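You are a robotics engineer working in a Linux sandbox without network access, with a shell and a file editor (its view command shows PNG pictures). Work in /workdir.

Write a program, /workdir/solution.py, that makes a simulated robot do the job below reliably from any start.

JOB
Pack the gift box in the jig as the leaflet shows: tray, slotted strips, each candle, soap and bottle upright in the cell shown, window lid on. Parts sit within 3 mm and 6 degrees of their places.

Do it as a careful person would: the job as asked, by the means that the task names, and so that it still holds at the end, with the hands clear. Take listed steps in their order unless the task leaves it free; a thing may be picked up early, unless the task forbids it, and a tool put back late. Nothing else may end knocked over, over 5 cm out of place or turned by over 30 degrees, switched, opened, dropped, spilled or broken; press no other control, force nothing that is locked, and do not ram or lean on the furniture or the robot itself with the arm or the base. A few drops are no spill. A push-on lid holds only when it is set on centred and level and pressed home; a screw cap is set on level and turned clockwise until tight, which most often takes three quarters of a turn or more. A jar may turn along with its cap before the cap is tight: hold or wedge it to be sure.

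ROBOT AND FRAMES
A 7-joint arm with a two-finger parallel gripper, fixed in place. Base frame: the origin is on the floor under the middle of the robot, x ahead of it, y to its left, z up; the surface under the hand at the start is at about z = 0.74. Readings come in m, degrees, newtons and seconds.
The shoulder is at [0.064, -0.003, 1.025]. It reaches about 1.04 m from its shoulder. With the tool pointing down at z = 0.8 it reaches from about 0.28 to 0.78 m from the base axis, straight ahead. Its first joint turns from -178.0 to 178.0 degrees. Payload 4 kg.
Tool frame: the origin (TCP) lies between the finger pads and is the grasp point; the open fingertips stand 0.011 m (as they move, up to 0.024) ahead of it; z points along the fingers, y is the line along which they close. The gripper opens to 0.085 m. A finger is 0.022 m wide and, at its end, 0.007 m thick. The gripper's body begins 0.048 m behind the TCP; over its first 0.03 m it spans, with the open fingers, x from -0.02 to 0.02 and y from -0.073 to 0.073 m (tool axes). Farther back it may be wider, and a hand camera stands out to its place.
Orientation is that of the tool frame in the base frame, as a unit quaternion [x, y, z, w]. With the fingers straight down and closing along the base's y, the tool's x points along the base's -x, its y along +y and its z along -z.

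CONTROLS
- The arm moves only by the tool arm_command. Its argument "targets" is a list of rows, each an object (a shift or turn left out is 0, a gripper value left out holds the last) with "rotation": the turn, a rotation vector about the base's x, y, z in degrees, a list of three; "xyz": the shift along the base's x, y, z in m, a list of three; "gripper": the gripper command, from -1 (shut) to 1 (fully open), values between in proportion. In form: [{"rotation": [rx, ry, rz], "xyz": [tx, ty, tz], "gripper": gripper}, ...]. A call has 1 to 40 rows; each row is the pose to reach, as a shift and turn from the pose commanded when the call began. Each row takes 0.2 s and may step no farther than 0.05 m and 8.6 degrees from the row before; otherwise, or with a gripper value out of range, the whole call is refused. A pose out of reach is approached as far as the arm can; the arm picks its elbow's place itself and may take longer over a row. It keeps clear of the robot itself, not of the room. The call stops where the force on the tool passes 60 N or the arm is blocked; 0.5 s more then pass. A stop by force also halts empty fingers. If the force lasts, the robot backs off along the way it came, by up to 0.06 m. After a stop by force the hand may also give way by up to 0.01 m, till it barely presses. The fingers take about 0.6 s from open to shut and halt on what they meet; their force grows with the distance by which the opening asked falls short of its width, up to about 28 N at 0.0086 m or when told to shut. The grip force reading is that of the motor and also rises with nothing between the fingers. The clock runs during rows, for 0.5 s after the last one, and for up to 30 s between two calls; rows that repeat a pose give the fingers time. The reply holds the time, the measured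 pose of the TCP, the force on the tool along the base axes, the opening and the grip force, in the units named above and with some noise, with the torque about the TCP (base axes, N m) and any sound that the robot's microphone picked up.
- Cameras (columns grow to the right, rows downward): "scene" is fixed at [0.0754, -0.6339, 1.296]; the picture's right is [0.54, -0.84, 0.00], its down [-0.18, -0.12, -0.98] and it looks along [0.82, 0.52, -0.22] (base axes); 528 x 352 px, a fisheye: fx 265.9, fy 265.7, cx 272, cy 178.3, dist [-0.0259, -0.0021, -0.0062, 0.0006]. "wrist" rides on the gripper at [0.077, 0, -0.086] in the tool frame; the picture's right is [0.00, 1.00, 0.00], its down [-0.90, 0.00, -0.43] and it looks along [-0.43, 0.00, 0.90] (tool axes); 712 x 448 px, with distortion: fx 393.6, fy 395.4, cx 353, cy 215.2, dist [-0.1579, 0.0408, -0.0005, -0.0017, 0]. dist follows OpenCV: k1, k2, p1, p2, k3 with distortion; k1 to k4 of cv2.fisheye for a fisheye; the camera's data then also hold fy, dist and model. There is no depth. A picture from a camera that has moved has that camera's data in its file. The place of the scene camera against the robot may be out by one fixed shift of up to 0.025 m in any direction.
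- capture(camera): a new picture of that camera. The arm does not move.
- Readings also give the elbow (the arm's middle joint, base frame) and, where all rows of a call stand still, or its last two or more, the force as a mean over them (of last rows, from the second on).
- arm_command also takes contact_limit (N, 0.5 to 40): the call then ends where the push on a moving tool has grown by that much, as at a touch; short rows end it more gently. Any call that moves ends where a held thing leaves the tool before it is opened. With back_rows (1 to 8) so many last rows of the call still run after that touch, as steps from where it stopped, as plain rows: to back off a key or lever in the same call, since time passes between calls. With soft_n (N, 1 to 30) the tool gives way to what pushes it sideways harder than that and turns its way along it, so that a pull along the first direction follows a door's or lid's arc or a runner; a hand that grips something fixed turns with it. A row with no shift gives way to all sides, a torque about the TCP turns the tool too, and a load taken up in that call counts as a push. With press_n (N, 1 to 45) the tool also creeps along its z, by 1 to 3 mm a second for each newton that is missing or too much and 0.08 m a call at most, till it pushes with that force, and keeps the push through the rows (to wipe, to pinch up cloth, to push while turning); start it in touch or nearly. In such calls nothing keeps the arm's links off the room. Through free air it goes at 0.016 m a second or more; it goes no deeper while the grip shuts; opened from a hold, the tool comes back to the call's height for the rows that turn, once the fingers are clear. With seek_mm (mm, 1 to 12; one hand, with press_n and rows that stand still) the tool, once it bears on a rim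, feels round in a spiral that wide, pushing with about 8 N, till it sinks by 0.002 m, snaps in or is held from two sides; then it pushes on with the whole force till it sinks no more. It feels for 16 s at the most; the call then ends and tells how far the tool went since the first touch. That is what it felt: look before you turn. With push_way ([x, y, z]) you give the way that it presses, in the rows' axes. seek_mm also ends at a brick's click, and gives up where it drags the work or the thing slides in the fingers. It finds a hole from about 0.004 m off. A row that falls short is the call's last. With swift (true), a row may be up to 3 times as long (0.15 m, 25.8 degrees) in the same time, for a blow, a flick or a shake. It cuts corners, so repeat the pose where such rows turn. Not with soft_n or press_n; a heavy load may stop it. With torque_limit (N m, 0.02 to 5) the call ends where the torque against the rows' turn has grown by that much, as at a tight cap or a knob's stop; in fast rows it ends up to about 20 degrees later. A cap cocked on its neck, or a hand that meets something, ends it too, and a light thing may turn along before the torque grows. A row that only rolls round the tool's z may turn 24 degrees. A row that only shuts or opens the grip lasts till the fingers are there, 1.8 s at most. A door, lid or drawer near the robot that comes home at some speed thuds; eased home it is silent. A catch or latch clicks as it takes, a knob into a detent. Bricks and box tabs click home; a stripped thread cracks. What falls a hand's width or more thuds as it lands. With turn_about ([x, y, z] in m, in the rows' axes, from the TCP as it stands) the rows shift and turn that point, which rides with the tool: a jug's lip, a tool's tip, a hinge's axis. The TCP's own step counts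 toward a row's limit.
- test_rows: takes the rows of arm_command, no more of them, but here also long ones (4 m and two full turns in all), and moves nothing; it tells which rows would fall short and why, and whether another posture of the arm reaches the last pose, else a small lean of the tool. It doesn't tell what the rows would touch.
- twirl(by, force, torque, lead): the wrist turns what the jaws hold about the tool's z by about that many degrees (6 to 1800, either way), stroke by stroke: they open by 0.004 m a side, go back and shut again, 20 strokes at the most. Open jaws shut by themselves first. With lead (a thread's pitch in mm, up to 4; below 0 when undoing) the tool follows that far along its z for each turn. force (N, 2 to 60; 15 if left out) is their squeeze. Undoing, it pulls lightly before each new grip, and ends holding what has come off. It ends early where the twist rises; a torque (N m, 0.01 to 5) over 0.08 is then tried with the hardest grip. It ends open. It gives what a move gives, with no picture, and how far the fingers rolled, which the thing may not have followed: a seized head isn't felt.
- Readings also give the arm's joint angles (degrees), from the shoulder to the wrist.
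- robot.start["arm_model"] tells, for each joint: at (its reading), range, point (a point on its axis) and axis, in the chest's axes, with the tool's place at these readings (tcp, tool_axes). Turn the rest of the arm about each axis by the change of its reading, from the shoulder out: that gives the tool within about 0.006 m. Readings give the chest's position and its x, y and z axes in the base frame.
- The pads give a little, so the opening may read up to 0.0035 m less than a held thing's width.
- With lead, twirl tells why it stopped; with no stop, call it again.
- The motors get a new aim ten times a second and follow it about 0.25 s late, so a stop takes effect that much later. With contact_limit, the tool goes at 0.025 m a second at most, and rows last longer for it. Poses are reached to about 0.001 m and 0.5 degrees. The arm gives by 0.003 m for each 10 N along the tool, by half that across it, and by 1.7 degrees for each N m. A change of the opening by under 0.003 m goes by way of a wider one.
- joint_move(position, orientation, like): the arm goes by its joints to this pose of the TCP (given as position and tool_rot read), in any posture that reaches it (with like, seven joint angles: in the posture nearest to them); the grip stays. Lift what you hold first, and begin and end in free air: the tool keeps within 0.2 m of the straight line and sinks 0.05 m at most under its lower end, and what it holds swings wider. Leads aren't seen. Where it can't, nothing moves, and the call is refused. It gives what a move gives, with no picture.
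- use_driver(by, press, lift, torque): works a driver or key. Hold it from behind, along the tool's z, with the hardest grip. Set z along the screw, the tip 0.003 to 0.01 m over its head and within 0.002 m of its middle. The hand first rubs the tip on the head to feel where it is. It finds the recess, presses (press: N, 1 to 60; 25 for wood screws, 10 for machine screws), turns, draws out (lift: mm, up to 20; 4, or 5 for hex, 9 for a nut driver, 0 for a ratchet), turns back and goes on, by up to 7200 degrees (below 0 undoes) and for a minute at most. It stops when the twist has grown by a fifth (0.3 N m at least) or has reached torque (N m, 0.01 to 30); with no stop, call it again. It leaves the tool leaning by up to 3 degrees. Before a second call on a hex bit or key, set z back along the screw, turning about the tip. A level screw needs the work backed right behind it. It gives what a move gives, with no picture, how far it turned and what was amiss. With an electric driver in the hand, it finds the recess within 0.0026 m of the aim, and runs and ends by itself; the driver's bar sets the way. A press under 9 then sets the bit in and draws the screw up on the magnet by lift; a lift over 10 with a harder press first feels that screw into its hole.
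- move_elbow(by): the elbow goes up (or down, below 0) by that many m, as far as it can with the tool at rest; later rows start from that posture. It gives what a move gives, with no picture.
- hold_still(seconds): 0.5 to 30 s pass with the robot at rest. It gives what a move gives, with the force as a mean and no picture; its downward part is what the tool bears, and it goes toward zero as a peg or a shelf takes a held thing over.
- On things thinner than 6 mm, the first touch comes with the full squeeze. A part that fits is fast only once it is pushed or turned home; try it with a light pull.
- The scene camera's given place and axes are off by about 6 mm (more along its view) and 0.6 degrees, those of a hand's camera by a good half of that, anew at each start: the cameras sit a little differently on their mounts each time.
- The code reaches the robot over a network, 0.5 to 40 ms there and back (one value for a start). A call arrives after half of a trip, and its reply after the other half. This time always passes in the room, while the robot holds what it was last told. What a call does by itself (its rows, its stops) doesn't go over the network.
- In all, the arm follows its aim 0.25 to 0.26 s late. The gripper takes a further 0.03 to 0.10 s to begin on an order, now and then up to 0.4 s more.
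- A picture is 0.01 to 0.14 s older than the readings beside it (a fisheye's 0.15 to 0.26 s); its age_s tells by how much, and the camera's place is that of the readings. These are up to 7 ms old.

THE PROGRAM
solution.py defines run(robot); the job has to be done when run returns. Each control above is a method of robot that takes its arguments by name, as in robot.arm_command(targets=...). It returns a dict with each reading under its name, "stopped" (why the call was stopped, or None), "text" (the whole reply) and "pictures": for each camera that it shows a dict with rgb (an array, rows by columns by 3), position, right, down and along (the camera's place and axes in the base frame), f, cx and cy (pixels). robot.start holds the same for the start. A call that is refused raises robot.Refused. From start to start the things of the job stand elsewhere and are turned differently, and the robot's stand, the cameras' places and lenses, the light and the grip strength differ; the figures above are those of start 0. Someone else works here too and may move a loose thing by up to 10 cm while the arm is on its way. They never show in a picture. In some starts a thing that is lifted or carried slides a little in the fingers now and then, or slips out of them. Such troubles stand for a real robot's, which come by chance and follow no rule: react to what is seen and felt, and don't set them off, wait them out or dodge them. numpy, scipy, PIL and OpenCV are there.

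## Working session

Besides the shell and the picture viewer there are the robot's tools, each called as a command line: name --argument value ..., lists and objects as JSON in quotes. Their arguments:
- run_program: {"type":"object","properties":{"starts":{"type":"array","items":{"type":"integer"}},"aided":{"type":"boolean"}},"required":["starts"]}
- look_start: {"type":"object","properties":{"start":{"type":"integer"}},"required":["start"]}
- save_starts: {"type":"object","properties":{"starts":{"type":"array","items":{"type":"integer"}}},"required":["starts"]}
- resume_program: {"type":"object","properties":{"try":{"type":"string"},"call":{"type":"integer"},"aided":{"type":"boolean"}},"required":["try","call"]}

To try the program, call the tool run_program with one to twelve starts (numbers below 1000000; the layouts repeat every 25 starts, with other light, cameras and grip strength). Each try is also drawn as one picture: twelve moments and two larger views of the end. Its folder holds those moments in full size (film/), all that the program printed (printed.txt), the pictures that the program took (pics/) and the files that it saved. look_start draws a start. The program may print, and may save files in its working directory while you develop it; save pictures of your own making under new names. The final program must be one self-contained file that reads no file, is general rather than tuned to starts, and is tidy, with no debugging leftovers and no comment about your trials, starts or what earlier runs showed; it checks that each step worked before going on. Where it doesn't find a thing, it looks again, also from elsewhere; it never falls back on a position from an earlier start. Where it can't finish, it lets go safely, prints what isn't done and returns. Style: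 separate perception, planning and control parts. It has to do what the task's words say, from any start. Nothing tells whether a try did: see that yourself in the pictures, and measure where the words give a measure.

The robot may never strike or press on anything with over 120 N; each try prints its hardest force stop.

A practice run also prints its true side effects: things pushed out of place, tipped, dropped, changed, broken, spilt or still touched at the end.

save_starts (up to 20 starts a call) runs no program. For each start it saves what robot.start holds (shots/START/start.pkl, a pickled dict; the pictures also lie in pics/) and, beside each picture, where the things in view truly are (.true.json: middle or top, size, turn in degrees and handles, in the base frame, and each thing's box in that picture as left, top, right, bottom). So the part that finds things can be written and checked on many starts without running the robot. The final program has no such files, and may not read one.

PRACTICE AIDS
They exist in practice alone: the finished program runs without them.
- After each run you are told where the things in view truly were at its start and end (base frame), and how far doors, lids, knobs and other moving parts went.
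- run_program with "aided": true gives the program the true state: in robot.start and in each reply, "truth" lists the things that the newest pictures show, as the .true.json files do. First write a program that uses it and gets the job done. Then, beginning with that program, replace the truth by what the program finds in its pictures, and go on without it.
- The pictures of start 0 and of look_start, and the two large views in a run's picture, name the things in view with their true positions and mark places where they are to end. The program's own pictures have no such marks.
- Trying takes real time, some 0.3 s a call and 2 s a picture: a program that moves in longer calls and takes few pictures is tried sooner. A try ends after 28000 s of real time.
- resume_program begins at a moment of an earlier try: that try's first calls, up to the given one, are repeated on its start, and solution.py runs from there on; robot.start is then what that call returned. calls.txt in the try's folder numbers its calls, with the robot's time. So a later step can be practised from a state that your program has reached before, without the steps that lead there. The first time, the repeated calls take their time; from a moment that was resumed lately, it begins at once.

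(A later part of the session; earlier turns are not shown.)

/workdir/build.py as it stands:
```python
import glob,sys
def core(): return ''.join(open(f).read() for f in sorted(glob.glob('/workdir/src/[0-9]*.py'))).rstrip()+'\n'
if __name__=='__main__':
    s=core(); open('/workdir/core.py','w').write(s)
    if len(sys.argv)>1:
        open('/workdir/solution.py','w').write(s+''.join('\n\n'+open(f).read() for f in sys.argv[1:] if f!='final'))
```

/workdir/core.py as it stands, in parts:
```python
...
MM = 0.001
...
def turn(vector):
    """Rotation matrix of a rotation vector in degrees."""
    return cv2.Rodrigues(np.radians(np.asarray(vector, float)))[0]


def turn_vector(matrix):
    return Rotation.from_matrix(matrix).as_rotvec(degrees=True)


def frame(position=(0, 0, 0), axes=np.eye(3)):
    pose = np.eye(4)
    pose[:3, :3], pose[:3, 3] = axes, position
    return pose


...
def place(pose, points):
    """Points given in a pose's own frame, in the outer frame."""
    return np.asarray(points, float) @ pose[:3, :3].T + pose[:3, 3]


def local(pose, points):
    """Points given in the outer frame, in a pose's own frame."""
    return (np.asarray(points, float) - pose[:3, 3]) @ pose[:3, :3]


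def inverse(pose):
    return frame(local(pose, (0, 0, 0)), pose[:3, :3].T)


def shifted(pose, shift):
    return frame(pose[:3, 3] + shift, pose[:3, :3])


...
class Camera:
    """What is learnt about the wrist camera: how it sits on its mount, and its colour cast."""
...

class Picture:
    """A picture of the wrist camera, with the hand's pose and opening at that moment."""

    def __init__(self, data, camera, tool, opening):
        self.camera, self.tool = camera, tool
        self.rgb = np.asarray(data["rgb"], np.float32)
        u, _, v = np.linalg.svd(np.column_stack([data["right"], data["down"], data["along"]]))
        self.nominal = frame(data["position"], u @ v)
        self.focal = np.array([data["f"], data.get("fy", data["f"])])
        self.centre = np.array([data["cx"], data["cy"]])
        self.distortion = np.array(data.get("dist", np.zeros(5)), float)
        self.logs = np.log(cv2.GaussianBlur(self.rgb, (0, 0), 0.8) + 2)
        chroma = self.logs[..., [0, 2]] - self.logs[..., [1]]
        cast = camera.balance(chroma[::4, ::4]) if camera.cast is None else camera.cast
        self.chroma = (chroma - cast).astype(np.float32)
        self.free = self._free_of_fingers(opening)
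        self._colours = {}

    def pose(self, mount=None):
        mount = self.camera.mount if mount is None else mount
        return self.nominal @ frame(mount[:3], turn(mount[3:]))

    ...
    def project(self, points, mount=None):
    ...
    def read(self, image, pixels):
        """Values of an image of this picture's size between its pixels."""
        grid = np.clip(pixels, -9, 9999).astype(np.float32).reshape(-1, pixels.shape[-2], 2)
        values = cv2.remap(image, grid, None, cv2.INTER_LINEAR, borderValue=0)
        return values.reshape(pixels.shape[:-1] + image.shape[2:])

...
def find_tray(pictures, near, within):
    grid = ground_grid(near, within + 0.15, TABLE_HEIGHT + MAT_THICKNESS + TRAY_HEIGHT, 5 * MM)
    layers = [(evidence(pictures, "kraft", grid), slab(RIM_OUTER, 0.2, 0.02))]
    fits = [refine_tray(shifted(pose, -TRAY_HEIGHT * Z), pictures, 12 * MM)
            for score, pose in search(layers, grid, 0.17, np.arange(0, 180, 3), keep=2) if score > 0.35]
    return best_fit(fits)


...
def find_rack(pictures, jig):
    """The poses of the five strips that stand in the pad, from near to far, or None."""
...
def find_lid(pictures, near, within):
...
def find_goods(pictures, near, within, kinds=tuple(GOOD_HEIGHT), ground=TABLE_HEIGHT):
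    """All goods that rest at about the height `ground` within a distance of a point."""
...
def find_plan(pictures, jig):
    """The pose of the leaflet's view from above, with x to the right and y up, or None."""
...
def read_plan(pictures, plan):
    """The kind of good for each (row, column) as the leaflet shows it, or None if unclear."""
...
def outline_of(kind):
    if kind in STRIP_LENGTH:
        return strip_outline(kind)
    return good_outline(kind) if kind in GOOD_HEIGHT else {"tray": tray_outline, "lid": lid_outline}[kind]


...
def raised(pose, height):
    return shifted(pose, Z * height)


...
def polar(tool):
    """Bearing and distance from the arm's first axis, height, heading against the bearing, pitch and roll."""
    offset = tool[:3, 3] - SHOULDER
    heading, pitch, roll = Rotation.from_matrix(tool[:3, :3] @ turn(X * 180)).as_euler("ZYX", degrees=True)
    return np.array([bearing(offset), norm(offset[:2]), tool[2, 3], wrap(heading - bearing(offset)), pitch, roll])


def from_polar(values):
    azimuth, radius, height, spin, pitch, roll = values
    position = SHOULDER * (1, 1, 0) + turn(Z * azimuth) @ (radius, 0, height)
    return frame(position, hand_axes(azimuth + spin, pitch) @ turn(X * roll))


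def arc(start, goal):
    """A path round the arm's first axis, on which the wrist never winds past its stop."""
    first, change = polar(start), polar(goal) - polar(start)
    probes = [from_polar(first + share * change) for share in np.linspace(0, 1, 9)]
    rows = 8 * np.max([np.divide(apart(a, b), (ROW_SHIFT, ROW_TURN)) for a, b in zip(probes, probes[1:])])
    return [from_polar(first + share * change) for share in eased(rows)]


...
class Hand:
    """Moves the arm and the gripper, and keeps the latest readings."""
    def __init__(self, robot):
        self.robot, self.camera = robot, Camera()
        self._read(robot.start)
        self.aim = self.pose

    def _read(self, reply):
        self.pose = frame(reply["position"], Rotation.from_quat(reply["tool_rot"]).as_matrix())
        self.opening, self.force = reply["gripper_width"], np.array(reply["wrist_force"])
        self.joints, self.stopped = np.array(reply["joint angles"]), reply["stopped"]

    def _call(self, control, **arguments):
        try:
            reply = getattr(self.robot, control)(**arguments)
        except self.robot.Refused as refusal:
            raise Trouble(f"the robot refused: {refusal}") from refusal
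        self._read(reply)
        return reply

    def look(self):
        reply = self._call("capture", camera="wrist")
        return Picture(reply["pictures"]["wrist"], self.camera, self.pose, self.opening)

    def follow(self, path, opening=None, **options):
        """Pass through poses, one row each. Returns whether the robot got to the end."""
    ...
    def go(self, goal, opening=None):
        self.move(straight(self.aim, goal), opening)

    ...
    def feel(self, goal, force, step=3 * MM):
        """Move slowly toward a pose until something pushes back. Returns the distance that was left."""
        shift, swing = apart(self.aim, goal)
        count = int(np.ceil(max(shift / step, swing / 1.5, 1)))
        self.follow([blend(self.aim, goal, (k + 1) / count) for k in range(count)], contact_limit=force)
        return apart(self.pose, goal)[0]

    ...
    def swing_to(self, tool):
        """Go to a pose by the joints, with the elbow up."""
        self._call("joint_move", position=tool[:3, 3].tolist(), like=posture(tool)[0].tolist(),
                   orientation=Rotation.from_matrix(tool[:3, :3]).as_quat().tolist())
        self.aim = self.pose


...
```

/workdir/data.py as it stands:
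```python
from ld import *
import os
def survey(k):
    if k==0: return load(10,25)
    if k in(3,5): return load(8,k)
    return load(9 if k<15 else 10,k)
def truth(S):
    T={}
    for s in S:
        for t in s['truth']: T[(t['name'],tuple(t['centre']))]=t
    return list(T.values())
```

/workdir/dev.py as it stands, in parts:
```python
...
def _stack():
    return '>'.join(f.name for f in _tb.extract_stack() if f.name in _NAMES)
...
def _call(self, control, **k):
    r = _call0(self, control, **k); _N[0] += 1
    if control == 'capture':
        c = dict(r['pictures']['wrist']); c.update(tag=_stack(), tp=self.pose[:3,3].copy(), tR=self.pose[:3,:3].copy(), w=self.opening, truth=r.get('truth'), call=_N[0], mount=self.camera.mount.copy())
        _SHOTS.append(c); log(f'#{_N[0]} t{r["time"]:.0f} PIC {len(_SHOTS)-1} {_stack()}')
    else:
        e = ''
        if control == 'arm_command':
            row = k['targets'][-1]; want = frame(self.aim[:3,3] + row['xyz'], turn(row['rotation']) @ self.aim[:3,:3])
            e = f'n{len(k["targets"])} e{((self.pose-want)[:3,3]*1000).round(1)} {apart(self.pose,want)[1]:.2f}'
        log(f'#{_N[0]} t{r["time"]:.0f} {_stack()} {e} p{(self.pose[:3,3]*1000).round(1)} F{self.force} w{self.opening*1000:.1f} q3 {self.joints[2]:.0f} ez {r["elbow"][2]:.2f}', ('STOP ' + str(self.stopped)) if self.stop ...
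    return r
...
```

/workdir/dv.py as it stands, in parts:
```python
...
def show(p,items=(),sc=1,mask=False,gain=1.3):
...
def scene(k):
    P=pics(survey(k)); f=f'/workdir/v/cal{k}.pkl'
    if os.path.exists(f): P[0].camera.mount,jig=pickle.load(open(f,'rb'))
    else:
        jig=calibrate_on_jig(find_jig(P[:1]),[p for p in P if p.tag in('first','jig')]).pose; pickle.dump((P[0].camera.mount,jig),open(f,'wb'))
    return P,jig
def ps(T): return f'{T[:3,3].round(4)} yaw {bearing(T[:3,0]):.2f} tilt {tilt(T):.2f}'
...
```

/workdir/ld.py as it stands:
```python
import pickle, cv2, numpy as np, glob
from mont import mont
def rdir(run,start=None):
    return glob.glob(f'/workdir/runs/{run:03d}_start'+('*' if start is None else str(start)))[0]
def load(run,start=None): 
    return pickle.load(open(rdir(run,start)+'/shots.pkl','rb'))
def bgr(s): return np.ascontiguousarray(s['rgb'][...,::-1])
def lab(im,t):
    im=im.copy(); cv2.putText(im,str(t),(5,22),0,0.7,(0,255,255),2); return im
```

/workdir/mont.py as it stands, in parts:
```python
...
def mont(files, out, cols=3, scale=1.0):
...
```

```bash
cd /workdir && python3 - <<'EOF'
s=open('src/10_picture.py').read()
s=s.replace('''        u, _, v = np.linalg.svd(np.column_stack([data["right"], data["down"], data["along"]]))
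        self.nominal = frame(data["position"], u @ v)
''','''        self.nominal = camera_pose(data)
''')
s=s.replace('''class Picture:
''','''def camera_pose(data):
    u, _, v = np.linalg.svd(np.column_stack([data["right"], data["down"], data["along"]]))
    return frame(data["position"], u @ v)


class Picture:
''')
open('src/10_picture.py','w').write(s)
s=open('src/40_control.py').read()
s=s.replace('''        self._read(robot.start)
        self.aim = self.pose
''','''        self._read(robot.start)
        self.aim = self.pose
        self.tool_in_camera = inverse(camera_pose(robot.start["pictures"]["wrist"])) @ self.pose
''')
s=s.replace('''        self._read(reply)
        return reply
''','''        if "position" in reply:
            self._read(reply)
        return reply
''')
s=s.replace('''        reply = self._call("capture", camera="wrist")
        return Picture(reply["pictures"]["wrist"], self.camera, self.pose, self.opening)
''','''        data = self._call("capture", camera="wrist")["pictures"]["wrist"]
        self.pose = camera_pose(data) @ self.tool_in_camera
        return Picture(data, self.camera, self.pose, self.opening)
''')
open('src/40_control.py','w').write(s)
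s=open('dev.py').read()
s=s.replace("c.update(tag=_stack(), tp=self.pose[:3,3].copy(), tR=self.pose[:3,:3].copy(),","T = camera_pose(c) @ self.tool_in_camera; c.update(tag=_stack(), tp=T[:3,3], tR=T[:3,:3],")
s=s.replace('t{r["time"]:.0f} PIC','PIC')
open('dev.py','w').write(s)
EOF
cat > mock.py <<'EOF'
"kinematic mock: checks planning and code paths, with perception replaced by the surveyed poses"
import build,sys,pickle,types,time
src=build.core(); open('core.py','w').write(src)
import core
from core import *
import dv
def world(k):
    import os
    f=f'v/world{k}.pkl'
    if not os.path.exists(f):
        P,jig=dv.scene(k); tag=lambda *t:[p for p in P if p.tag in t]
        W=dict(jig=jig,plan=find_plan(tag('leaf'),jig),rack=find_rack(tag('strips','lid'),jig),lid=find_lid(tag('lid','strips'),place(jig,(-.33,.15,0)),.25).pose,
               tray=find_tray(tag('goods'),place(jig,(.3,.1,0)),.3).pose,goods=[(g.kind,g.pose) for g in find_goods(tag('goods'),place(jig,(.18,-.02,0)),.45)])
        W['layout']=read_plan(tag('leaf'),W['plan']); pickle.dump(W,open(f,'wb'))
    return pickle.load(open(f,'rb'))
if __name__=='__main__':
    for k in range(25): W=world(k); print(k,len(W['goods']),W['layout'] is not None,W['rack'] is not None)
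EOF
python3 build.py dev.py && (timeout 560 python3 mock.py | tr '\n' ';')
```

```text
0 11 True True;1 12 True True;2 12 True True;Traceback (most recent call last):
  File "/workdir/mock.py", line 17, in <module>
    for k in range(25): W=world(k); print(k,len(W['goods']),W['layout'] is not None,W['rack'] is not None)
                          ~~~~~^^^
  File "/workdir/mock.py", line 12, in world
    W=dict(jig=jig,plan=find_plan(tag('leaf'),jig),rack=find_rack(tag('strips','lid'),jig),lid=find_lid(tag('lid','strips'),place(jig,(-.33,.15,0)),.25).pose,
                                                        ~~~~~~~~~^^^^^^^^^^^^^^^^^^^^^^^^^
  File "/workdir/core.py", line 645, in find_rack
    (score, rack), = search([(evidence(pictures, "brown", grid, strict=False), pattern)], grid, 0.16, yaws)
                     ~~~~~~^^^^^^^^^^^^^^^^^^^^^^^^^^^^^^^^^^^^^^^^^^^^^^^^^^^^^^^^^^^^^^^^^^^^^^^^^^^^^^^^
  File "/workdir/core.py", line 522, in search
    best[norm(grid - grid[at]) < radius] = -1
    ~~~~^^^^^^^^^^^^^^^^^^^^^^^^^^^^^^^^
IndexError: boolean index did not match indexed array along axis 0; size of axis is 1 but size of corresponding boolean axis is 216
```

run_program --starts '[1]' --aided true

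```text
start 1: the program ran to its end; ended at 60 s after 39 calls; force stops 0; side effects: none; picture: runs/012_start1/film.png
truly, at the start (base frame, m): kraft tray middle [0.678, -0.136, 0.766], turned -90.0 degrees; long strip middle [0.5, 0.484, 0.762], turned -88.0 degrees; long strip middle [0.533, 0.485, 0.762], turned -88.0 degrees; short strip middle [0.401, 0.481, 0.762], turned -88.0 degrees; short strip middle [0.434, 0.482, 0.762], turned -88.0 degrees; short strip middle [0.467, 0.483, 0.762], turned -88.0 degrees; green candle middle [0.429, 0.179, 0.766], turned 19.0 degrees; oil bottle middle [0.555, -0.155, 0.776], turned 165.0 degrees; pink soap middle [0.545, -0.224, 0.773], turned -89.0 degrees; green candle middle [0.484, -0.162, 0.772], turned 107.0 degrees; oil bottle middle [0.421, -0.319, 0.77], turned -131.0 degrees; pink soap middle [0.425, 0.098, 0.767], turned 98.0 degrees; green candle middle [0.373, -0.169, 0.769], turned -96.0 degrees; oil bottle middle [0.615, -0.293, 0.773], turned -20.0 degrees; pink soap middle [0.347, 0.138, 0.767], turned -63.0 degrees; green candle middle [0.494, -0.33, 0.766], turned 88.0 degrees
truly, at the end (base frame, m): kraft tray middle [0.575, 0.187, 0.78], turned -89.0 degrees; long strip middle [0.5, 0.484, 0.762], turned -88.0 degrees; long strip middle [0.533, 0.485, 0.762], turned -88.0 degrees; short strip middle [0.434, 0.482, 0.762], turned -88.0 degrees; short strip middle [0.467, 0.483, 0.762], turned -88.0 degrees; green candle middle [0.429, 0.179, 0.766], turned 19.0 degrees; oil bottle middle [0.555, -0.155, 0.776], turned 165.0 degrees; pink soap middle [0.545, -0.224, 0.773], turned -89.0 degrees; green candle middle [0.484, -0.162, 0.772], turned 107.0 degrees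; oil bottle middle [0.421, -0.319, 0.77], turned -131.0 degrees; pink soap middle [0.425, 0.098, 0.767], turned 98.0 degrees; green candle middle [0.373, -0.169, 0.769], turned -96.0 degrees; oil bottle middle [0.615, -0.293, 0.773], turned -20.0 degrees; pink soap middle [0.347, 0.138, 0.767], turned -63.0 degrees; green candle middle [0.494, -0.33, 0.766], turned 88.0 degrees; oil bottle middle [0.414, -0.091, 0.776], turned -88.0 degrees
```

```bash
cd /workdir && cut -c1-230 runs/012_start1/log.txt; python3 -c "
from data import *
for k in (0,1,3,5): print([s['tag'] for s in survey(k)])"
```

```text
#1 t8 locate_jig>swing_to  p[ 562.3  290.1 1150. ] F[0.3 0.  0. ] w85.0 q3 1 ez 1.42  
#2 PIC 0 locate_jig
#3 t11 locate_jig>travel n12 e[-0.5 -1.1 -0.5] 0.09 p[ 565.6  248.8 1010.3] F[0.  0.7 0.4] w85.0 q3 -8 ez 1.35  
#4 PIC 1 locate_jig
#5 t14 locate_jig>travel n13 e[ 0.2 -0.1  1.8] 0.47 p[ 482.2  151.1 1000.7] F[-0.2 -0.4 -1. ] w85.0 q3 1 ez 1.44  
#6 PIC 2 locate_jig
#7 t17 locate_jig>travel n13 e[ 1.3 -0.6 -1.1] 0.41 p[ 610.9  127.7 1009.7] F[ 0.9 -0.2 -0.1] w85.0 q3 14 ez 1.34  
#8 PIC 3 locate_jig
#9 t20 read_leaflet>travel n9 e[-0.8 -0.6 -0.2] 0.24 p[699.5 122.3 933.5] F[0.5 0.1 0.1] w85.0 q3 38 ez 1.35  
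#10 PIC 4 read_leaflet
#11 t24 locate_rack_and_lid>travel n17 e[ 0.8 -1.5  0.5] 0.28 p[ 654.   445.8 1083.7] F[ 0.8 -1.4  0.1] w85.0 q3 -6 ez 1.32  
#12 PIC 5 locate_rack_and_lid
#13 t25 locate_rack_and_lid>travel n7 e[-2.1 -2.4 -1. ] 0.36 p[464.8 458.6 971.9] F[-0.1  0.3 -0.2] w85.0 q3 -10 ez 1.38  
#14 PIC 6 locate_rack_and_lid
#15 t29 locate_tray_and_goods>travel n11 e[ 0.1 -1.4 -1. ] 0.61 p[ 424.4  119.4 1081.3] F[-0.5  0.1  0. ] w85.0 q3 -0 ez 1.45  
#16 PIC 7 locate_tray_and_goods
#17 t31 locate_tray_and_goods>travel n7 e[-0.8 -1.   1. ] 0.36 p[ 609.3   40.7 1083.3] F[-0.4 -0.4  0.3] w85.0 q3 6 ez 1.42  
#18 PIC 8 locate_tray_and_goods
#19 t33 locate_tray_and_goods>travel n7 e[-1.7 -1.7 -0.6] 0.47 p[ 592.1 -167.4 1081.7] F[-0.2 -0.1  0.5] w85.0 q3 14 ez 1.42  
#20 PIC 9 locate_tray_and_goods
#21 t34 locate_tray_and_goods>travel n6 e[-1.6 -1.   0.2] 0.51 p[ 424.  -141.3 1082.5] F[-0.5 -0.7 -0.1] w85.0 q3 14 ez 1.44  
#22 PIC 10 locate_tray_and_goods
CHECKPOINT survey22 22 real 57
#23 t43 pack_tray>pick>travel n17 e[ 0.5  1.9 -0.7] 0.34 p[ 597.3 -100.8  857.6] F[ 0.1 -0.6  0.4] w28.3 q3 1 ez 1.34  
#24 PIC 11 pack_tray>pick>spot
    refit tray [ 677.6 -135.   745.1] yaw 89.98 lean [-0.34 -0.39] moved [-0.1  0.7  0. ] [0.3 0.1 0.1] [(0.95, 91), (0.96, 198)]
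#25 t44 pack_tray>pick>settle n3 e[ 1.   2.1 -1.4] 0.32 p[ 597.3 -100.6  818.7] F[ 0.3 -0.1  0.7] w28.3 q3 2 ez 1.32  
#26 t45 pack_tray>pick>settle n1 e[ 0.2 -0.9  0.8] 0.33 p[ 596.5 -103.6  820.9] F[-0.1 -0.4 -1.2] w28.3 q3 2 ez 1.32  
#27 t46 pack_tray>pick>settle n1 e[-0.7  0.   0.4] 0.20 p[ 595.6 -102.7  820.5] F[-0.6  0.7  0. ] w28.3 q3 2 ez 1.32  
#28 t48 pack_tray>pick>feel n8 e[ 0. -2.  2.] 0.20 p[ 596.3 -104.7  785.8] F[-0.4  0.3  0.1] w28.3 q3 2 ez 1.31  
#29 t49 pack_tray>pick>grip n1 e[ 0.3 -1.9  4.3] 0.25 p[ 596.6 -104.6  788.1] F[-0.2  0.2  3.5] w2.5 q3 2 ez 1.31  
#30 t52 pack_tray>carry>travel n14 e[-1.2 -1.6  0.8] 0.42 p[495.3 218.7 867. ] F[ 0.  -0.4 -0.4] w2.5 q3 2 ez 1.37  
#31 PIC 12 pack_tray>carry>inspect
    refit_held tray [577.1 189.4 828.3] yaw 90.00 lean [ 1.02 -0.24] moved [ 2.2 -0.5  0.4] [-0.  -0.9 -0.3] [(0.45, 23), (0.56, 27)]
#32 t54 pack_tray>settle n3 e[ 0.1 -1.4  0.3] 0.47 p[495.3 216.7 809.7] F[-0.5 -0.6 -0.9] w2.5 q3 2 ez 1.35  
#33 t54 pack_tray>settle n1 e[-0.2 -0.1  0.5] 0.30 p[495.  218.  809.9] F[ 0.5 -0.5 -0.2] w2.5 q3 2 ez 1.35  
#34 t55 pack_tray>settle n1 e[-0.9 -1.  -0.5] 0.32 p[494.3 217.1 808.9] F[ 0.6 -0.3  0.6] w2.5 q3 2 ez 1.35  
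#35 t56 pack_tray>feel n8 e[-0.5 -0.7 21.5] 0.32 p[494.7 217.4 808.6] F[-0.1 -0.2  1. ] w2.5 q3 2 ez 1.35 STOP stopped in row 3: the force on the tool changed by as much as was asked; the commanded pose now lies on the row's line,
#36 t57 pack_tray>release>grip n1 e[ 0.   0.  -0.1] 0.11 p[494.7 217.4 808.5] F[-0.7 -0.3 -0.3] w21.7 q3 2 ez 1.35  
#37 t58 pack_tray>release n4 e[0.4 1.8 1. ] 0.00 p[495.1 219.2 884.6] F[ 0.  -0.8 -0.2] w21.7 q3 1 ez 1.38  
#38 t60 pack_tray>travel n5 e[-2.7 -0.5  2.2] 0.13 p[566.8 114.9 945.2] F[-0.3 -0.4  0.8] w84.5 q3 -7 ez 1.38  
#39 PIC 13 pack_tray
    refit tray None  [(0.33, 27), (0.22, 53)]
CHECKPOINT pack_tray39 39 real 96
CHECKPOINT end 39 real 96
['first', 'lid', 'strips', 'jig', 'leaf', 'jig', 'jig', 'goods', 'goods', 'goods', 'goods']
['first', 'lid', 'strips', 'jig', 'leaf', 'jig', 'jig', 'goods', 'goods', 'goods', 'goods']
['first', 'left', 'mid', 'right', 'side', 'jig', 'jig', 'jig', 'jig', 'leaf']
['first', 'left', 'mid', 'right', 'side', 'jig', 'jig', 'jig', 'jig', 'leaf']
```

```bash
cd /workdir && grep STOP runs/012_start1/log.txt | cut -c100-; cat >> dv.py <<'EOF'
def sheet(run,idx,start=None,cols=2,sc=1.0,out='v/a.png',draw=True):
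    S=load(run,start); ims=[]
    for i in idx:
        s=S[i]; cam=Camera(); cam.mount=s['mount']; p=Picture(s,cam,frame(s['tp'],s['tR']),s['w'])
        it=[(r if r is not None else g,outline_of(k)) for k,g,r in s.get('fits',[])] if draw else []
        ims.append(lab(show(p,it),f'{i} {s["tag"]}'))
    mont(ims,out,cols,sc)
def state(run,name='end',start=None): return pickle.load(open(glob.glob(rdir(run,start)+f'/state_{name}*.pkl')[0],'rb'))
EOF
python3 -c "
from dv import *
sheet(12,[4,11,12,13]); s=state(12); print(ps(s['jig']),s['mount'],len(s['goods']))
for i in (11,12,13): print([t for t in load(12)[i]['truth'] if 'tray' in t['name']])
"
```

```text
z 1.35 STOP stopped in row 3: the force on the tool changed by as much as was asked; the commanded pose now lies on the row's line, as far along as the tool got 
[0.5774 0.1883 0.7517] yaw -90.00 tilt 0.01 [-0.0029 -0.0005  0.0031  0.1893 -0.0073  0.0146] 12
[{'name': 'kraft tray', 'centre': [0.678, -0.136, 0.766], 'size': [0.227, 0.168, 0.04], 'yaw': -90.0, 'tilt': 0, 'foot_top_z': [0.746, 0.786]}]
[{'name': 'kraft tray', 'centre': [0.575, 0.188, 0.845], 'size': [0.227, 0.168, 0.04], 'yaw': -90.0, 'tilt': 0, 'foot_top_z': [0.824, 0.865]}]
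[{'name': 'kraft tray', 'centre': [0.575, 0.187, 0.78], 'size': [0.227, 0.168, 0.04], 'yaw': -89.0, 'tilt': 4, 'foot_top_z': [0.754, 0.806]}]
```

View /workdir/v/a.png

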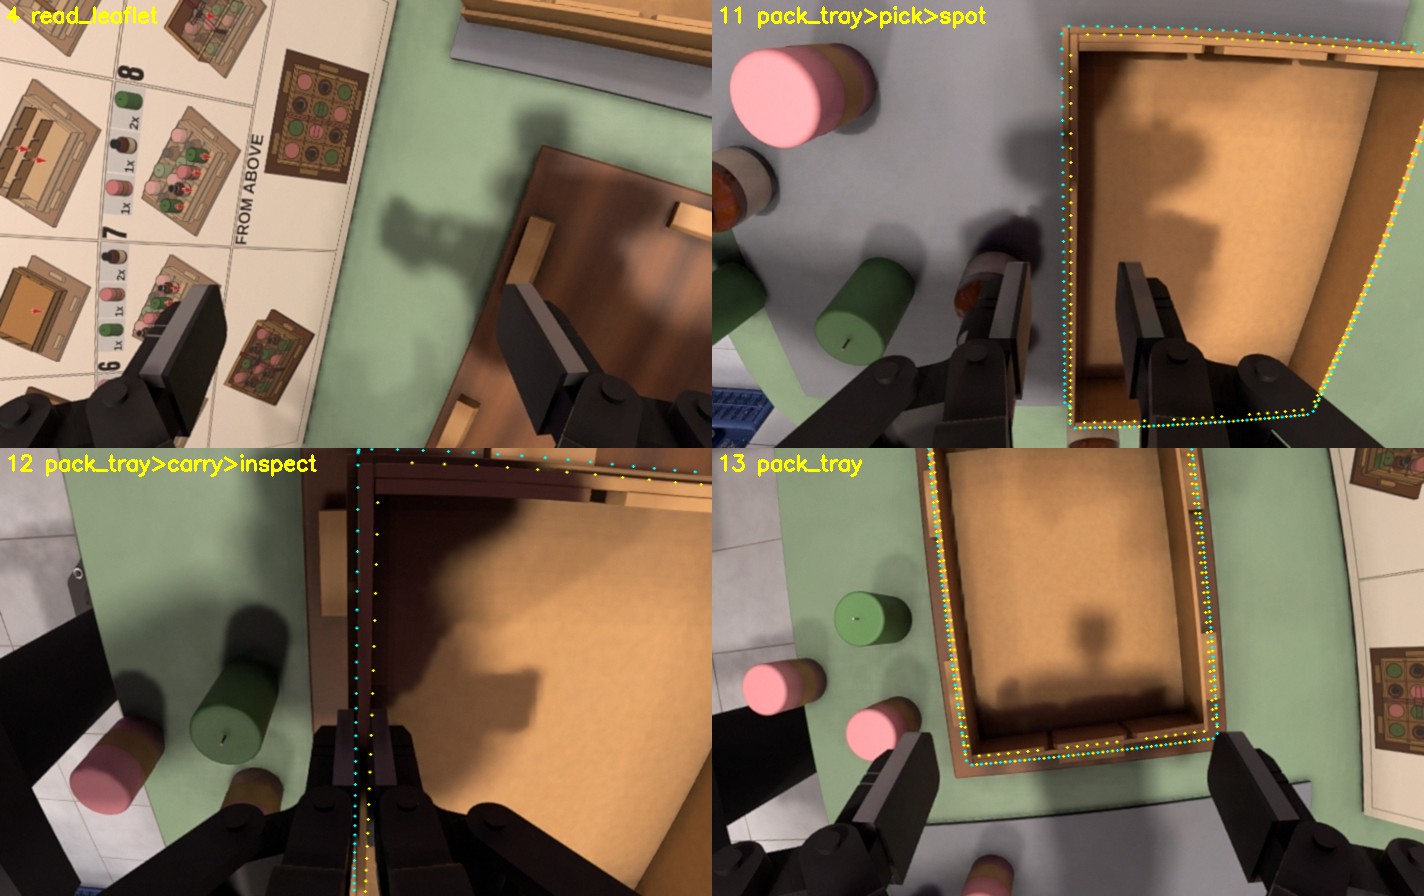

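```bash
cd /workdir && mkdir -p exp && cat > exp/arm.py <<'EOF'
def run(robot):
    h = Hand(robot); out=[]
    def rep(n): out.append(f'{n:14s} e {((h.pose-h.aim)[:3,3]*1000).round(1)} r {turn_vector(h.pose[:3,:3]@h.aim[:3,:3].T).round(2)} F {h.force}')
    T = from_polar((15, 0.58, 0.92, 80, 0, 0))
    h.swing_to(T); rep('jm')
    for i in range(3): h.follow([h.aim]); rep('still')
    h._call('hold_still', seconds=2); rep('hold2')
    for d in ((0,0,-40),(0,0,40),(30,0,0),(-30,0,0),(0,30,0),(0,-30,0)):
        h.go(shifted(h.aim, np.array(d)*MM)); rep(f'go{d}')
        h.follow([h.aim]); rep('  still')
        h.follow([h.aim]*5); rep('  still5')
    for d in ((1,0,0),(1,0,0),(-1,0,0),(-1,0,0),(0,1,0),(0,1,0),(0,-1,0),(0,-1,0),(0,0,1),(0,0,-1),(0,0,-1)):
        h.go(shifted(h.aim, np.array(d)*MM)); rep(f'go{d}')
    for d in ((0,0,-35),(0,0,35)):
        h.feel(shifted(h.aim, np.array(d)*MM), 4, 5*MM); rep(f'feel{d}')
        h.follow([h.aim]); rep('  still')
        h.feel(shifted(h.aim, np.array(d)*MM/3), 4, 2*MM); rep(f'feel{d}/3')
        h.follow([h.aim]); rep('  still')
    print('\n'.join(out)); print(robot.arm_command(targets=[{}])['text'])
EOF
python3 build.py dev.py exp/arm.py
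```

```text
(no output)
```

run_program --starts '[1]'

```text
start 1: the program ran to its end; ended at 47 s after 43 calls; force stops 0; side effects: none; picture: runs/013_start1/film.png
truly, at the start (base frame, m): kraft tray middle [0.678, -0.136, 0.766], turned -90.0 degrees; long strip middle [0.5, 0.484, 0.762], turned -88.0 degrees; long strip middle [0.533, 0.485, 0.762], turned -88.0 degrees; short strip middle [0.401, 0.481, 0.762], turned -88.0 degrees; short strip middle [0.434, 0.482, 0.762], turned -88.0 degrees; short strip middle [0.467, 0.483, 0.762], turned -88.0 degrees; green candle middle [0.429, 0.179, 0.766], turned 19.0 degrees; oil bottle middle [0.555, -0.155, 0.776], turned 165.0 degrees; pink soap middle [0.545, -0.224, 0.773], turned -89.0 degrees; green candle middle [0.484, -0.162, 0.772], turned 107.0 degrees; oil bottle middle [0.421, -0.319, 0.77], turned -131.0 degrees; pink soap middle [0.425, 0.098, 0.767], turned 98.0 degrees; green candle middle [0.373, -0.169, 0.769], turned -96.0 degrees; oil bottle middle [0.615, -0.293, 0.773], turned -20.0 degrees; pink soap middle [0.347, 0.138, 0.767], turned -63.0 degrees; green candle middle [0.494, -0.33, 0.766], turned 88.0 degrees
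truly, at the end (base frame, m): kraft tray middle [0.678, -0.136, 0.766], turned -90.0 degrees; long strip middle [0.5, 0.484, 0.762], turned -88.0 degrees; long strip middle [0.533, 0.485, 0.762], turned -88.0 degrees; short strip middle [0.434, 0.482, 0.762], turned -88.0 degrees; short strip middle [0.467, 0.483, 0.762], turned -88.0 degrees; green candle middle [0.429, 0.179, 0.766], turned 19.0 degrees; oil bottle middle [0.555, -0.155, 0.776], turned 165.0 degrees; pink soap middle [0.545, -0.224, 0.773], turned -89.0 degrees; green candle middle [0.484, -0.162, 0.772], turned 107.0 degrees; oil bottle middle [0.421, -0.319, 0.77], turned -131.0 degrees; pink soap middle [0.425, 0.098, 0.767], turned 98.0 degrees; green candle middle [0.373, -0.169, 0.769], turned -96.0 degrees; oil bottle middle [0.615, -0.293, 0.773], turned -20.0 degrees; pink soap middle [0.347, 0.138, 0.767], turned -63.0 degrees; green candle middle [0.494, -0.33, 0.766], turned 88.0 degrees; oil bottle middle [0.414, -0.091, 0.776], turned -88.0 degrees
.3] r [-0.08 -0.08 -0.  ] F [-0.5  0.5 -0.6]
go(-30, 0, 0)  e [0.6 0.5 1.6] r [ 0.01 -0.16  0.08] F [ 0.3  0.2 -0.2]
  still        e [0.8 0.1 1.2] r [ 0.01 -0.16 -0.  ] F [-0.6 -0.1  0.2]
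  still5       e [0.8 0.1 1.2] r [ 0.01 -0.16 -0.  ] F [-0.4 -0.5  0. ]
go(0, 30, 0)   e [ 0.3 -0.1 -0.8] r [-0.16 -0.01 -0.  ] F [ 0.   0.2 -0.4]
  still        e [ 0.1 -0.1 -0.9] r [0. 0. 0.] F [-0.6  0.3  0.4]
  still5       e [ 0.1 -0.1 -0.8] r [-0.08 -0.08 -0.  ] F [-1.8  0.3 -0.1]
go(0, -30, 0)  e [0.4 0.5 1.5] r [ 0.08 -0.08 -0.  ] F [0.5 1.2 0. ]
  still        e [-0.1  0.2  0.8] r [-0.08 -0.08 -0.  ] F [-0.1  0.5 -0.4]
  still5       e [-0.1  0.2  0.5] r [-0.08 -0.08 -0.  ] F [-0.1 -0.5 -0.4]
go(1, 0, 0)    e [ 0.3 -0.3  1.6] r [0. 0. 0.] F [0.1 0.9 0.1]
go(1, 0, 0)    e [ 0.7 -0.5  1.8] r [0. 0. 0.] F [-0.6  0.7  0. ]
go(-1, 0, 0)   e [ 0.3 -0.2  1.6] r [-0.08 -0.08 -0.  ] F [-0.4  0.3  0.1]
go(-1, 0, 0)   e [ 1.3 -0.3  1.6] r [-0.08 -0.08 -0.  ] F [ 0.   0.1 -0.5]
go(0, 1, 0)    e [ 0.6 -0.3  1.7] r [0. 0. 0.] F [0.6 0.5 0.4]
go(0, 1, 0)    e [-0.1 -0.2  1.7] r [-0.08 -0.08  0.08] F [0.6 0.3 0.1]
go(0, -1, 0)   e [ 0.8 -0.5  0.8] r [0. 0. 0.] F [-0.1  0.   0.2]
go(0, -1, 0)   e [-0.1 -0.3  0.6] r [-0.08 -0.08 -0.  ] F [-0.6 -0.6 -1. ]
go(0, 0, 1)    e [-0.2  0.   0.8] r [-0.08 -0.08 -0.  ] F [-0.5  0.   0.5]
go(0, 0, -1)   e [ 0.6 -1.   0.8] r [-0.08 -0.08 -0.  ] F [-0.1 -0.2  0.5]
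go(0, 0, -1)   e [ 0.5 -0.8  1.9] r [-0.08 -0.08 -0.  ] F [ 0.8 -0.5 -0.7]
feel(0, 0, -35) e [0.7 0.3 0.5] r [0. 0. 0.] F [0.7 0.2 0. ]
  still        e [0.8 0.3 0.5] r [-0.08 -0.08 -0.  ] F [1.  0.9 0.4]
feel(0, 0, -35)/3 e [ 0.  -0.3  0.2] r [0. 0. 0.] F [-1.  -0.4 -0.5]
  still        e [ 0.1 -0.2  0.6] r [-0.08 -0.08 -0.  ] F [-0.3  0.2  0.6]
feel(0, 0, 35) e [ 0.1 -0.8  0.9] r [ 0.08 -0.08 -0.  ] F [ 1.1 -0.4  0.3]
  still        e [-0.3 -0.5  0.3] r [0. 0. 0.] F [ 0.4 -0.6  0.7]
feel(0, 0, 35)/3 e [-0.2 -0.8  0.2] r [0. 0. 0.] F [-0.6  0.1  0. ]
  still        e [-0.6 -0.8  1. ] r [-0.08 -0.08 -0.  ] F [-0.7 -0.5  0.2]
time: 47.2
position: [0.6196, 0.1494, 0.9192]
tool_rot: [0.674, 0.738, 0.002, 0.0]
wrist_force: [0.4, -0.2, -0.2]
mean force: [0.03, -0.03, -0.26]
moment: [-0.03, -0.02, 0.01]
gripper_width: 0.085
grasp_force: 0.2
joint angles: [13.7, 42.3, -1.9, 67.7, 1.1, 69.8, 79.7]
elbow: [0.3336, 0.0626, 1.3343]
joints allow a turn about the tool's z of: [290.0, -120.0]
chest position: [0.0001, 0.0002, 1.0247]
chest axes: [[1.0, 0.0, 0.0], [0.0, 1.0, 0.0], [0.0, 0.0, 1.0]]
```

```bash
cd /workdir && head -14 runs/013_start1/printed.txt; cat > exp/arm.py <<'EOF'
def run(robot):
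    h = Hand(robot); out=[]; rng=np.random.default_rng(1)
    def e(): return ' '.join(f'{v:5.1f}' for v in turn(Z*-polar(h.aim)[0])@(h.pose-h.aim)[:3,3]*1000)+' |'
    h.swing_to(from_polar((15, 0.58, 0.95, 0, 0, 0)))
    for k in range(10):
        T = from_polar((rng.uniform(-15,35), rng.uniform(.5,.68), 0.94, rng.uniform(-100,100), 0, 0)); s=''
        h.follow(arc(h.aim,T)); s+=e()
        h.follow([h.aim]); s+=e()
        h.follow([h.aim]*5); s+=e()
        h.go(raised(h.aim,-.04)); s+=e()
        h.follow([h.aim]); s+=e()
        h.feel(raised(h.aim,-.03),4,5*MM); s+=e()
        h.follow([h.aim]); s+=e()
        out.append(s+f' q3 {h.joints[2]}')
    open('out.txt','w').write('\n'.join(out))
EOF
python3 build.py dev.py exp/arm.py
```

```text
jm             e [0. 0. 0.] r [0. 0. 0.] F [ 0.3  0.  -0.1]
still          e [0.2 0.1 0.6] r [-0.08 -0.08 -0.  ] F [ 0.2 -0.6 -0.8]
still          e [0.2 0.1 0.7] r [-0.08 -0.08 -0.  ] F [ 0.6  0.2 -0.5]
still          e [0.2 0.1 0.6] r [-0.08 -0.08 -0.  ] F [ 0.8  0.1 -0.5]
hold2          e [0.2 0.1 0.6] r [-0.08 -0.08 -0.  ] F [-0.9  1.2  0.4]
go(0, 0, -40)  e [-0.4 -0.1  0.3] r [0. 0. 0.] F [0.  1.3 0.6]
  still        e [-0.5 -0.1  0.6] r [-0.08 -0.08 -0.  ] F [ 1.3 -0.2  0. ]
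  still5       e [-0.4  0.   0.6] r [-0.08 -0.08 -0.  ] F [-0.3  0.   0.5]
go(0, 0, 40)   e [0.2 1.4 1.3] r [ 0.08 -0.08 -0.  ] F [0.3 0.1 0.1]
  still        e [0.2 1.3 0.7] r [-0.08 -0.08 -0.  ] F [ 0.4  0.4 -0.1]
  still5       e [0.2 1.3 0.8] r [-0.08 -0.08 -0.  ] F [0.4 0.2 1.1]
go(30, 0, 0)   e [-0.9 -0.6  0.3] r [0. 0. 0.] F [1.  0.1 0.5]
  still        e [-1.1 -0.4  0.4] r [-0.08 -0.08 -0.  ] F [-0.8  0.3  0.9]
  still5       e [-1.1 -0.4  0.3] r [-0.08 -0.08 -0.  ] F [-0.5  0.5 -0.6]
```

run_program --starts '[1]'

```text
start 1: the program ran to its end; ended at 99 s after 71 calls; force stops 0; side effects: none; picture: runs/014_start1/film.png
truly, at the start (base frame, m): kraft tray middle [0.678, -0.136, 0.766], turned -90.0 degrees; long strip middle [0.5, 0.484, 0.762], turned -88.0 degrees; long strip middle [0.533, 0.485, 0.762], turned -88.0 degrees; short strip middle [0.401, 0.481, 0.762], turned -88.0 degrees; short strip middle [0.434, 0.482, 0.762], turned -88.0 degrees; short strip middle [0.467, 0.483, 0.762], turned -88.0 degrees; green candle middle [0.429, 0.179, 0.766], turned 19.0 degrees; oil bottle middle [0.555, -0.155, 0.776], turned 165.0 degrees; pink soap middle [0.545, -0.224, 0.773], turned -89.0 degrees; green candle middle [0.484, -0.162, 0.772], turned 107.0 degrees; oil bottle middle [0.421, -0.319, 0.77], turned -131.0 degrees; pink soap middle [0.425, 0.098, 0.767], turned 98.0 degrees; green candle middle [0.373, -0.169, 0.769], turned -96.0 degrees; oil bottle middle [0.615, -0.293, 0.773], turned -20.0 degrees; pink soap middle [0.347, 0.138, 0.767], turned -63.0 degrees; green candle middle [0.494, -0.33, 0.766], turned 88.0 degrees
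truly, at the end (base frame, m): kraft tray middle [0.678, -0.136, 0.766], turned -90.0 degrees; long strip middle [0.5, 0.484, 0.762], turned -88.0 degrees; long strip middle [0.533, 0.485, 0.762], turned -88.0 degrees; short strip middle [0.434, 0.482, 0.762], turned -88.0 degrees; short strip middle [0.467, 0.483, 0.762], turned -88.0 degrees; green candle middle [0.429, 0.179, 0.766], turned 19.0 degrees; oil bottle middle [0.555, -0.155, 0.776], turned 165.0 degrees; pink soap middle [0.545, -0.224, 0.773], turned -89.0 degrees; green candle middle [0.484, -0.162, 0.772], turned 107.0 degrees; oil bottle middle [0.421, -0.319, 0.77], turned -131.0 degrees; pink soap middle [0.425, 0.098, 0.767], turned 98.0 degrees; green candle middle [0.373, -0.169, 0.769], turned -96.0 degrees; oil bottle middle [0.615, -0.293, 0.773], turned -20.0 degrees; pink soap middle [0.347, 0.138, 0.767], turned -63.0 degrees; green candle middle [0.494, -0.33, 0.766], turned 88.0 degrees; oil bottle middle [0.414, -0.091, 0.776], turned -88.0 degrees
```

```bash
cd /workdir && cat runs/014_start1/out.txt
```

```text
 -0.4  -0.4  -1.1 | -0.5  -0.3  -0.8 | -0.5  -0.3  -0.8 | -0.1  -0.0  -0.4 | -0.1   0.1  -0.2 | -0.5  -0.5  -1.0 | -0.5  -0.6  -0.5 | q3 16.1
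 -0.2   1.2   0.1 | -0.0   0.7  -0.3 | -0.0   0.7  -0.2 | -1.6   1.3  -0.9 | -1.7   1.2  -0.8 |  1.1  -0.3  -1.5 |  1.2  -0.2  -1.0 | q3 -1.0
  0.4  -0.7   2.2 |  0.3  -0.4   1.7 |  0.4  -0.3   1.8 |  2.0  -0.2   0.2 |  1.8  -0.3   0.9 |  0.7  -0.4  -0.2 |  0.8  -0.3   0.2 | q3 -5.8
  2.6  -0.7   1.4 |  2.0  -1.1   1.7 |  2.0  -1.1   1.7 |  0.4   0.6   1.2 |  0.4   0.6   1.2 | -0.4   0.8   0.1 | -0.4   0.8   0.4 | q3 3.5
  1.0  -1.3  -1.2 |  1.1  -1.4  -1.2 |  1.1  -1.4  -1.2 |  0.8  -1.0  -0.1 |  1.0  -1.4   0.5 |  0.5   0.0   0.6 |  0.5   0.0   0.7 | q3 10.3
  0.5   1.7  -0.8 |  0.6   1.4  -1.3 |  0.7   1.4  -1.3 | -0.9   0.0  -1.3 | -1.2   0.1  -1.5 |  1.5   1.3  -0.4 |  1.6   1.1   0.1 | q3 3.9
 -0.1  -0.6   0.0 |  0.0  -0.2  -0.2 |  0.1  -0.3  -0.1 | -0.7   0.2   0.6 | -0.6   0.3   0.6 | -0.7   0.7  -0.4 | -0.6   0.8   0.1 | q3 -9.9
  1.0  -0.5  -0.1 |  1.0  -0.7   0.0 |  1.0  -0.7   0.0 |  0.7  -0.1  -0.8 |  0.4   0.0  -0.5 | -0.5   1.0   0.3 | -0.1   0.9   0.7 | q3 -21.4
  0.6   0.1   0.1 |  0.6   0.1   0.2 |  0.6   0.1   0.2 |  0.6  -0.3  -0.7 |  0.5  -0.5   0.0 | -0.9  -0.3  -0.4 | -0.5  -0.2   0.2 | q3 -8.0
  0.8   1.1   0.2 |  0.2   1.1   0.0 |  0.2   1.2  -0.1 |  1.6  -0.2  -0.4 |  1.7  -0.1   0.1 | -0.1   1.7   0.9 |  0.1   1.6   1.3 | q3 -21.2
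```

```bash
cd /workdir && cat > t1.py <<'EOF'
from dv import *
S=load(12); s=S[12]; cam=Camera(); cam.mount=s['mount']; p=Picture(s,cam,frame(s['tp'],s['tR']),s['w'])
k,g,r=s['fits'][0]
im=np.clip((p.rgb[...,::-1]/255)**0.55*300,0,255).astype(np.uint8); sc=3
im=cv2.resize(im,None,fx=sc,fy=sc,interpolation=cv2.INTER_CUBIC)
def dots(P,c):
    for u,v in p.project(np.array(P)): cv2.circle(im,(int((u+.5)*sc),int((v+.5)*sc)),2,c,-1)
for y in (-.003,.003,-.010,.010): dots([place(p.tool,(x,y,.024)) for x in (-.011,0,.011)],(0,255,0))
dots([place(p.tool,(x,0,.002)) for x in np.arange(-.04,.08,.005)],(0,0,255))
cv2.imwrite('v/a.png',im[:,250*sc:650*sc][:1200])
print(s['cx'],s['f'],local(p.tool,p.eye),ps(p.tool))
EOF
python3 t1.py
```

```text
353.0 393.6 [ 0.0763 -0.0026 -0.0829] [0.4947 0.2185 0.8668] yaw 90.24 tilt 179.87
```

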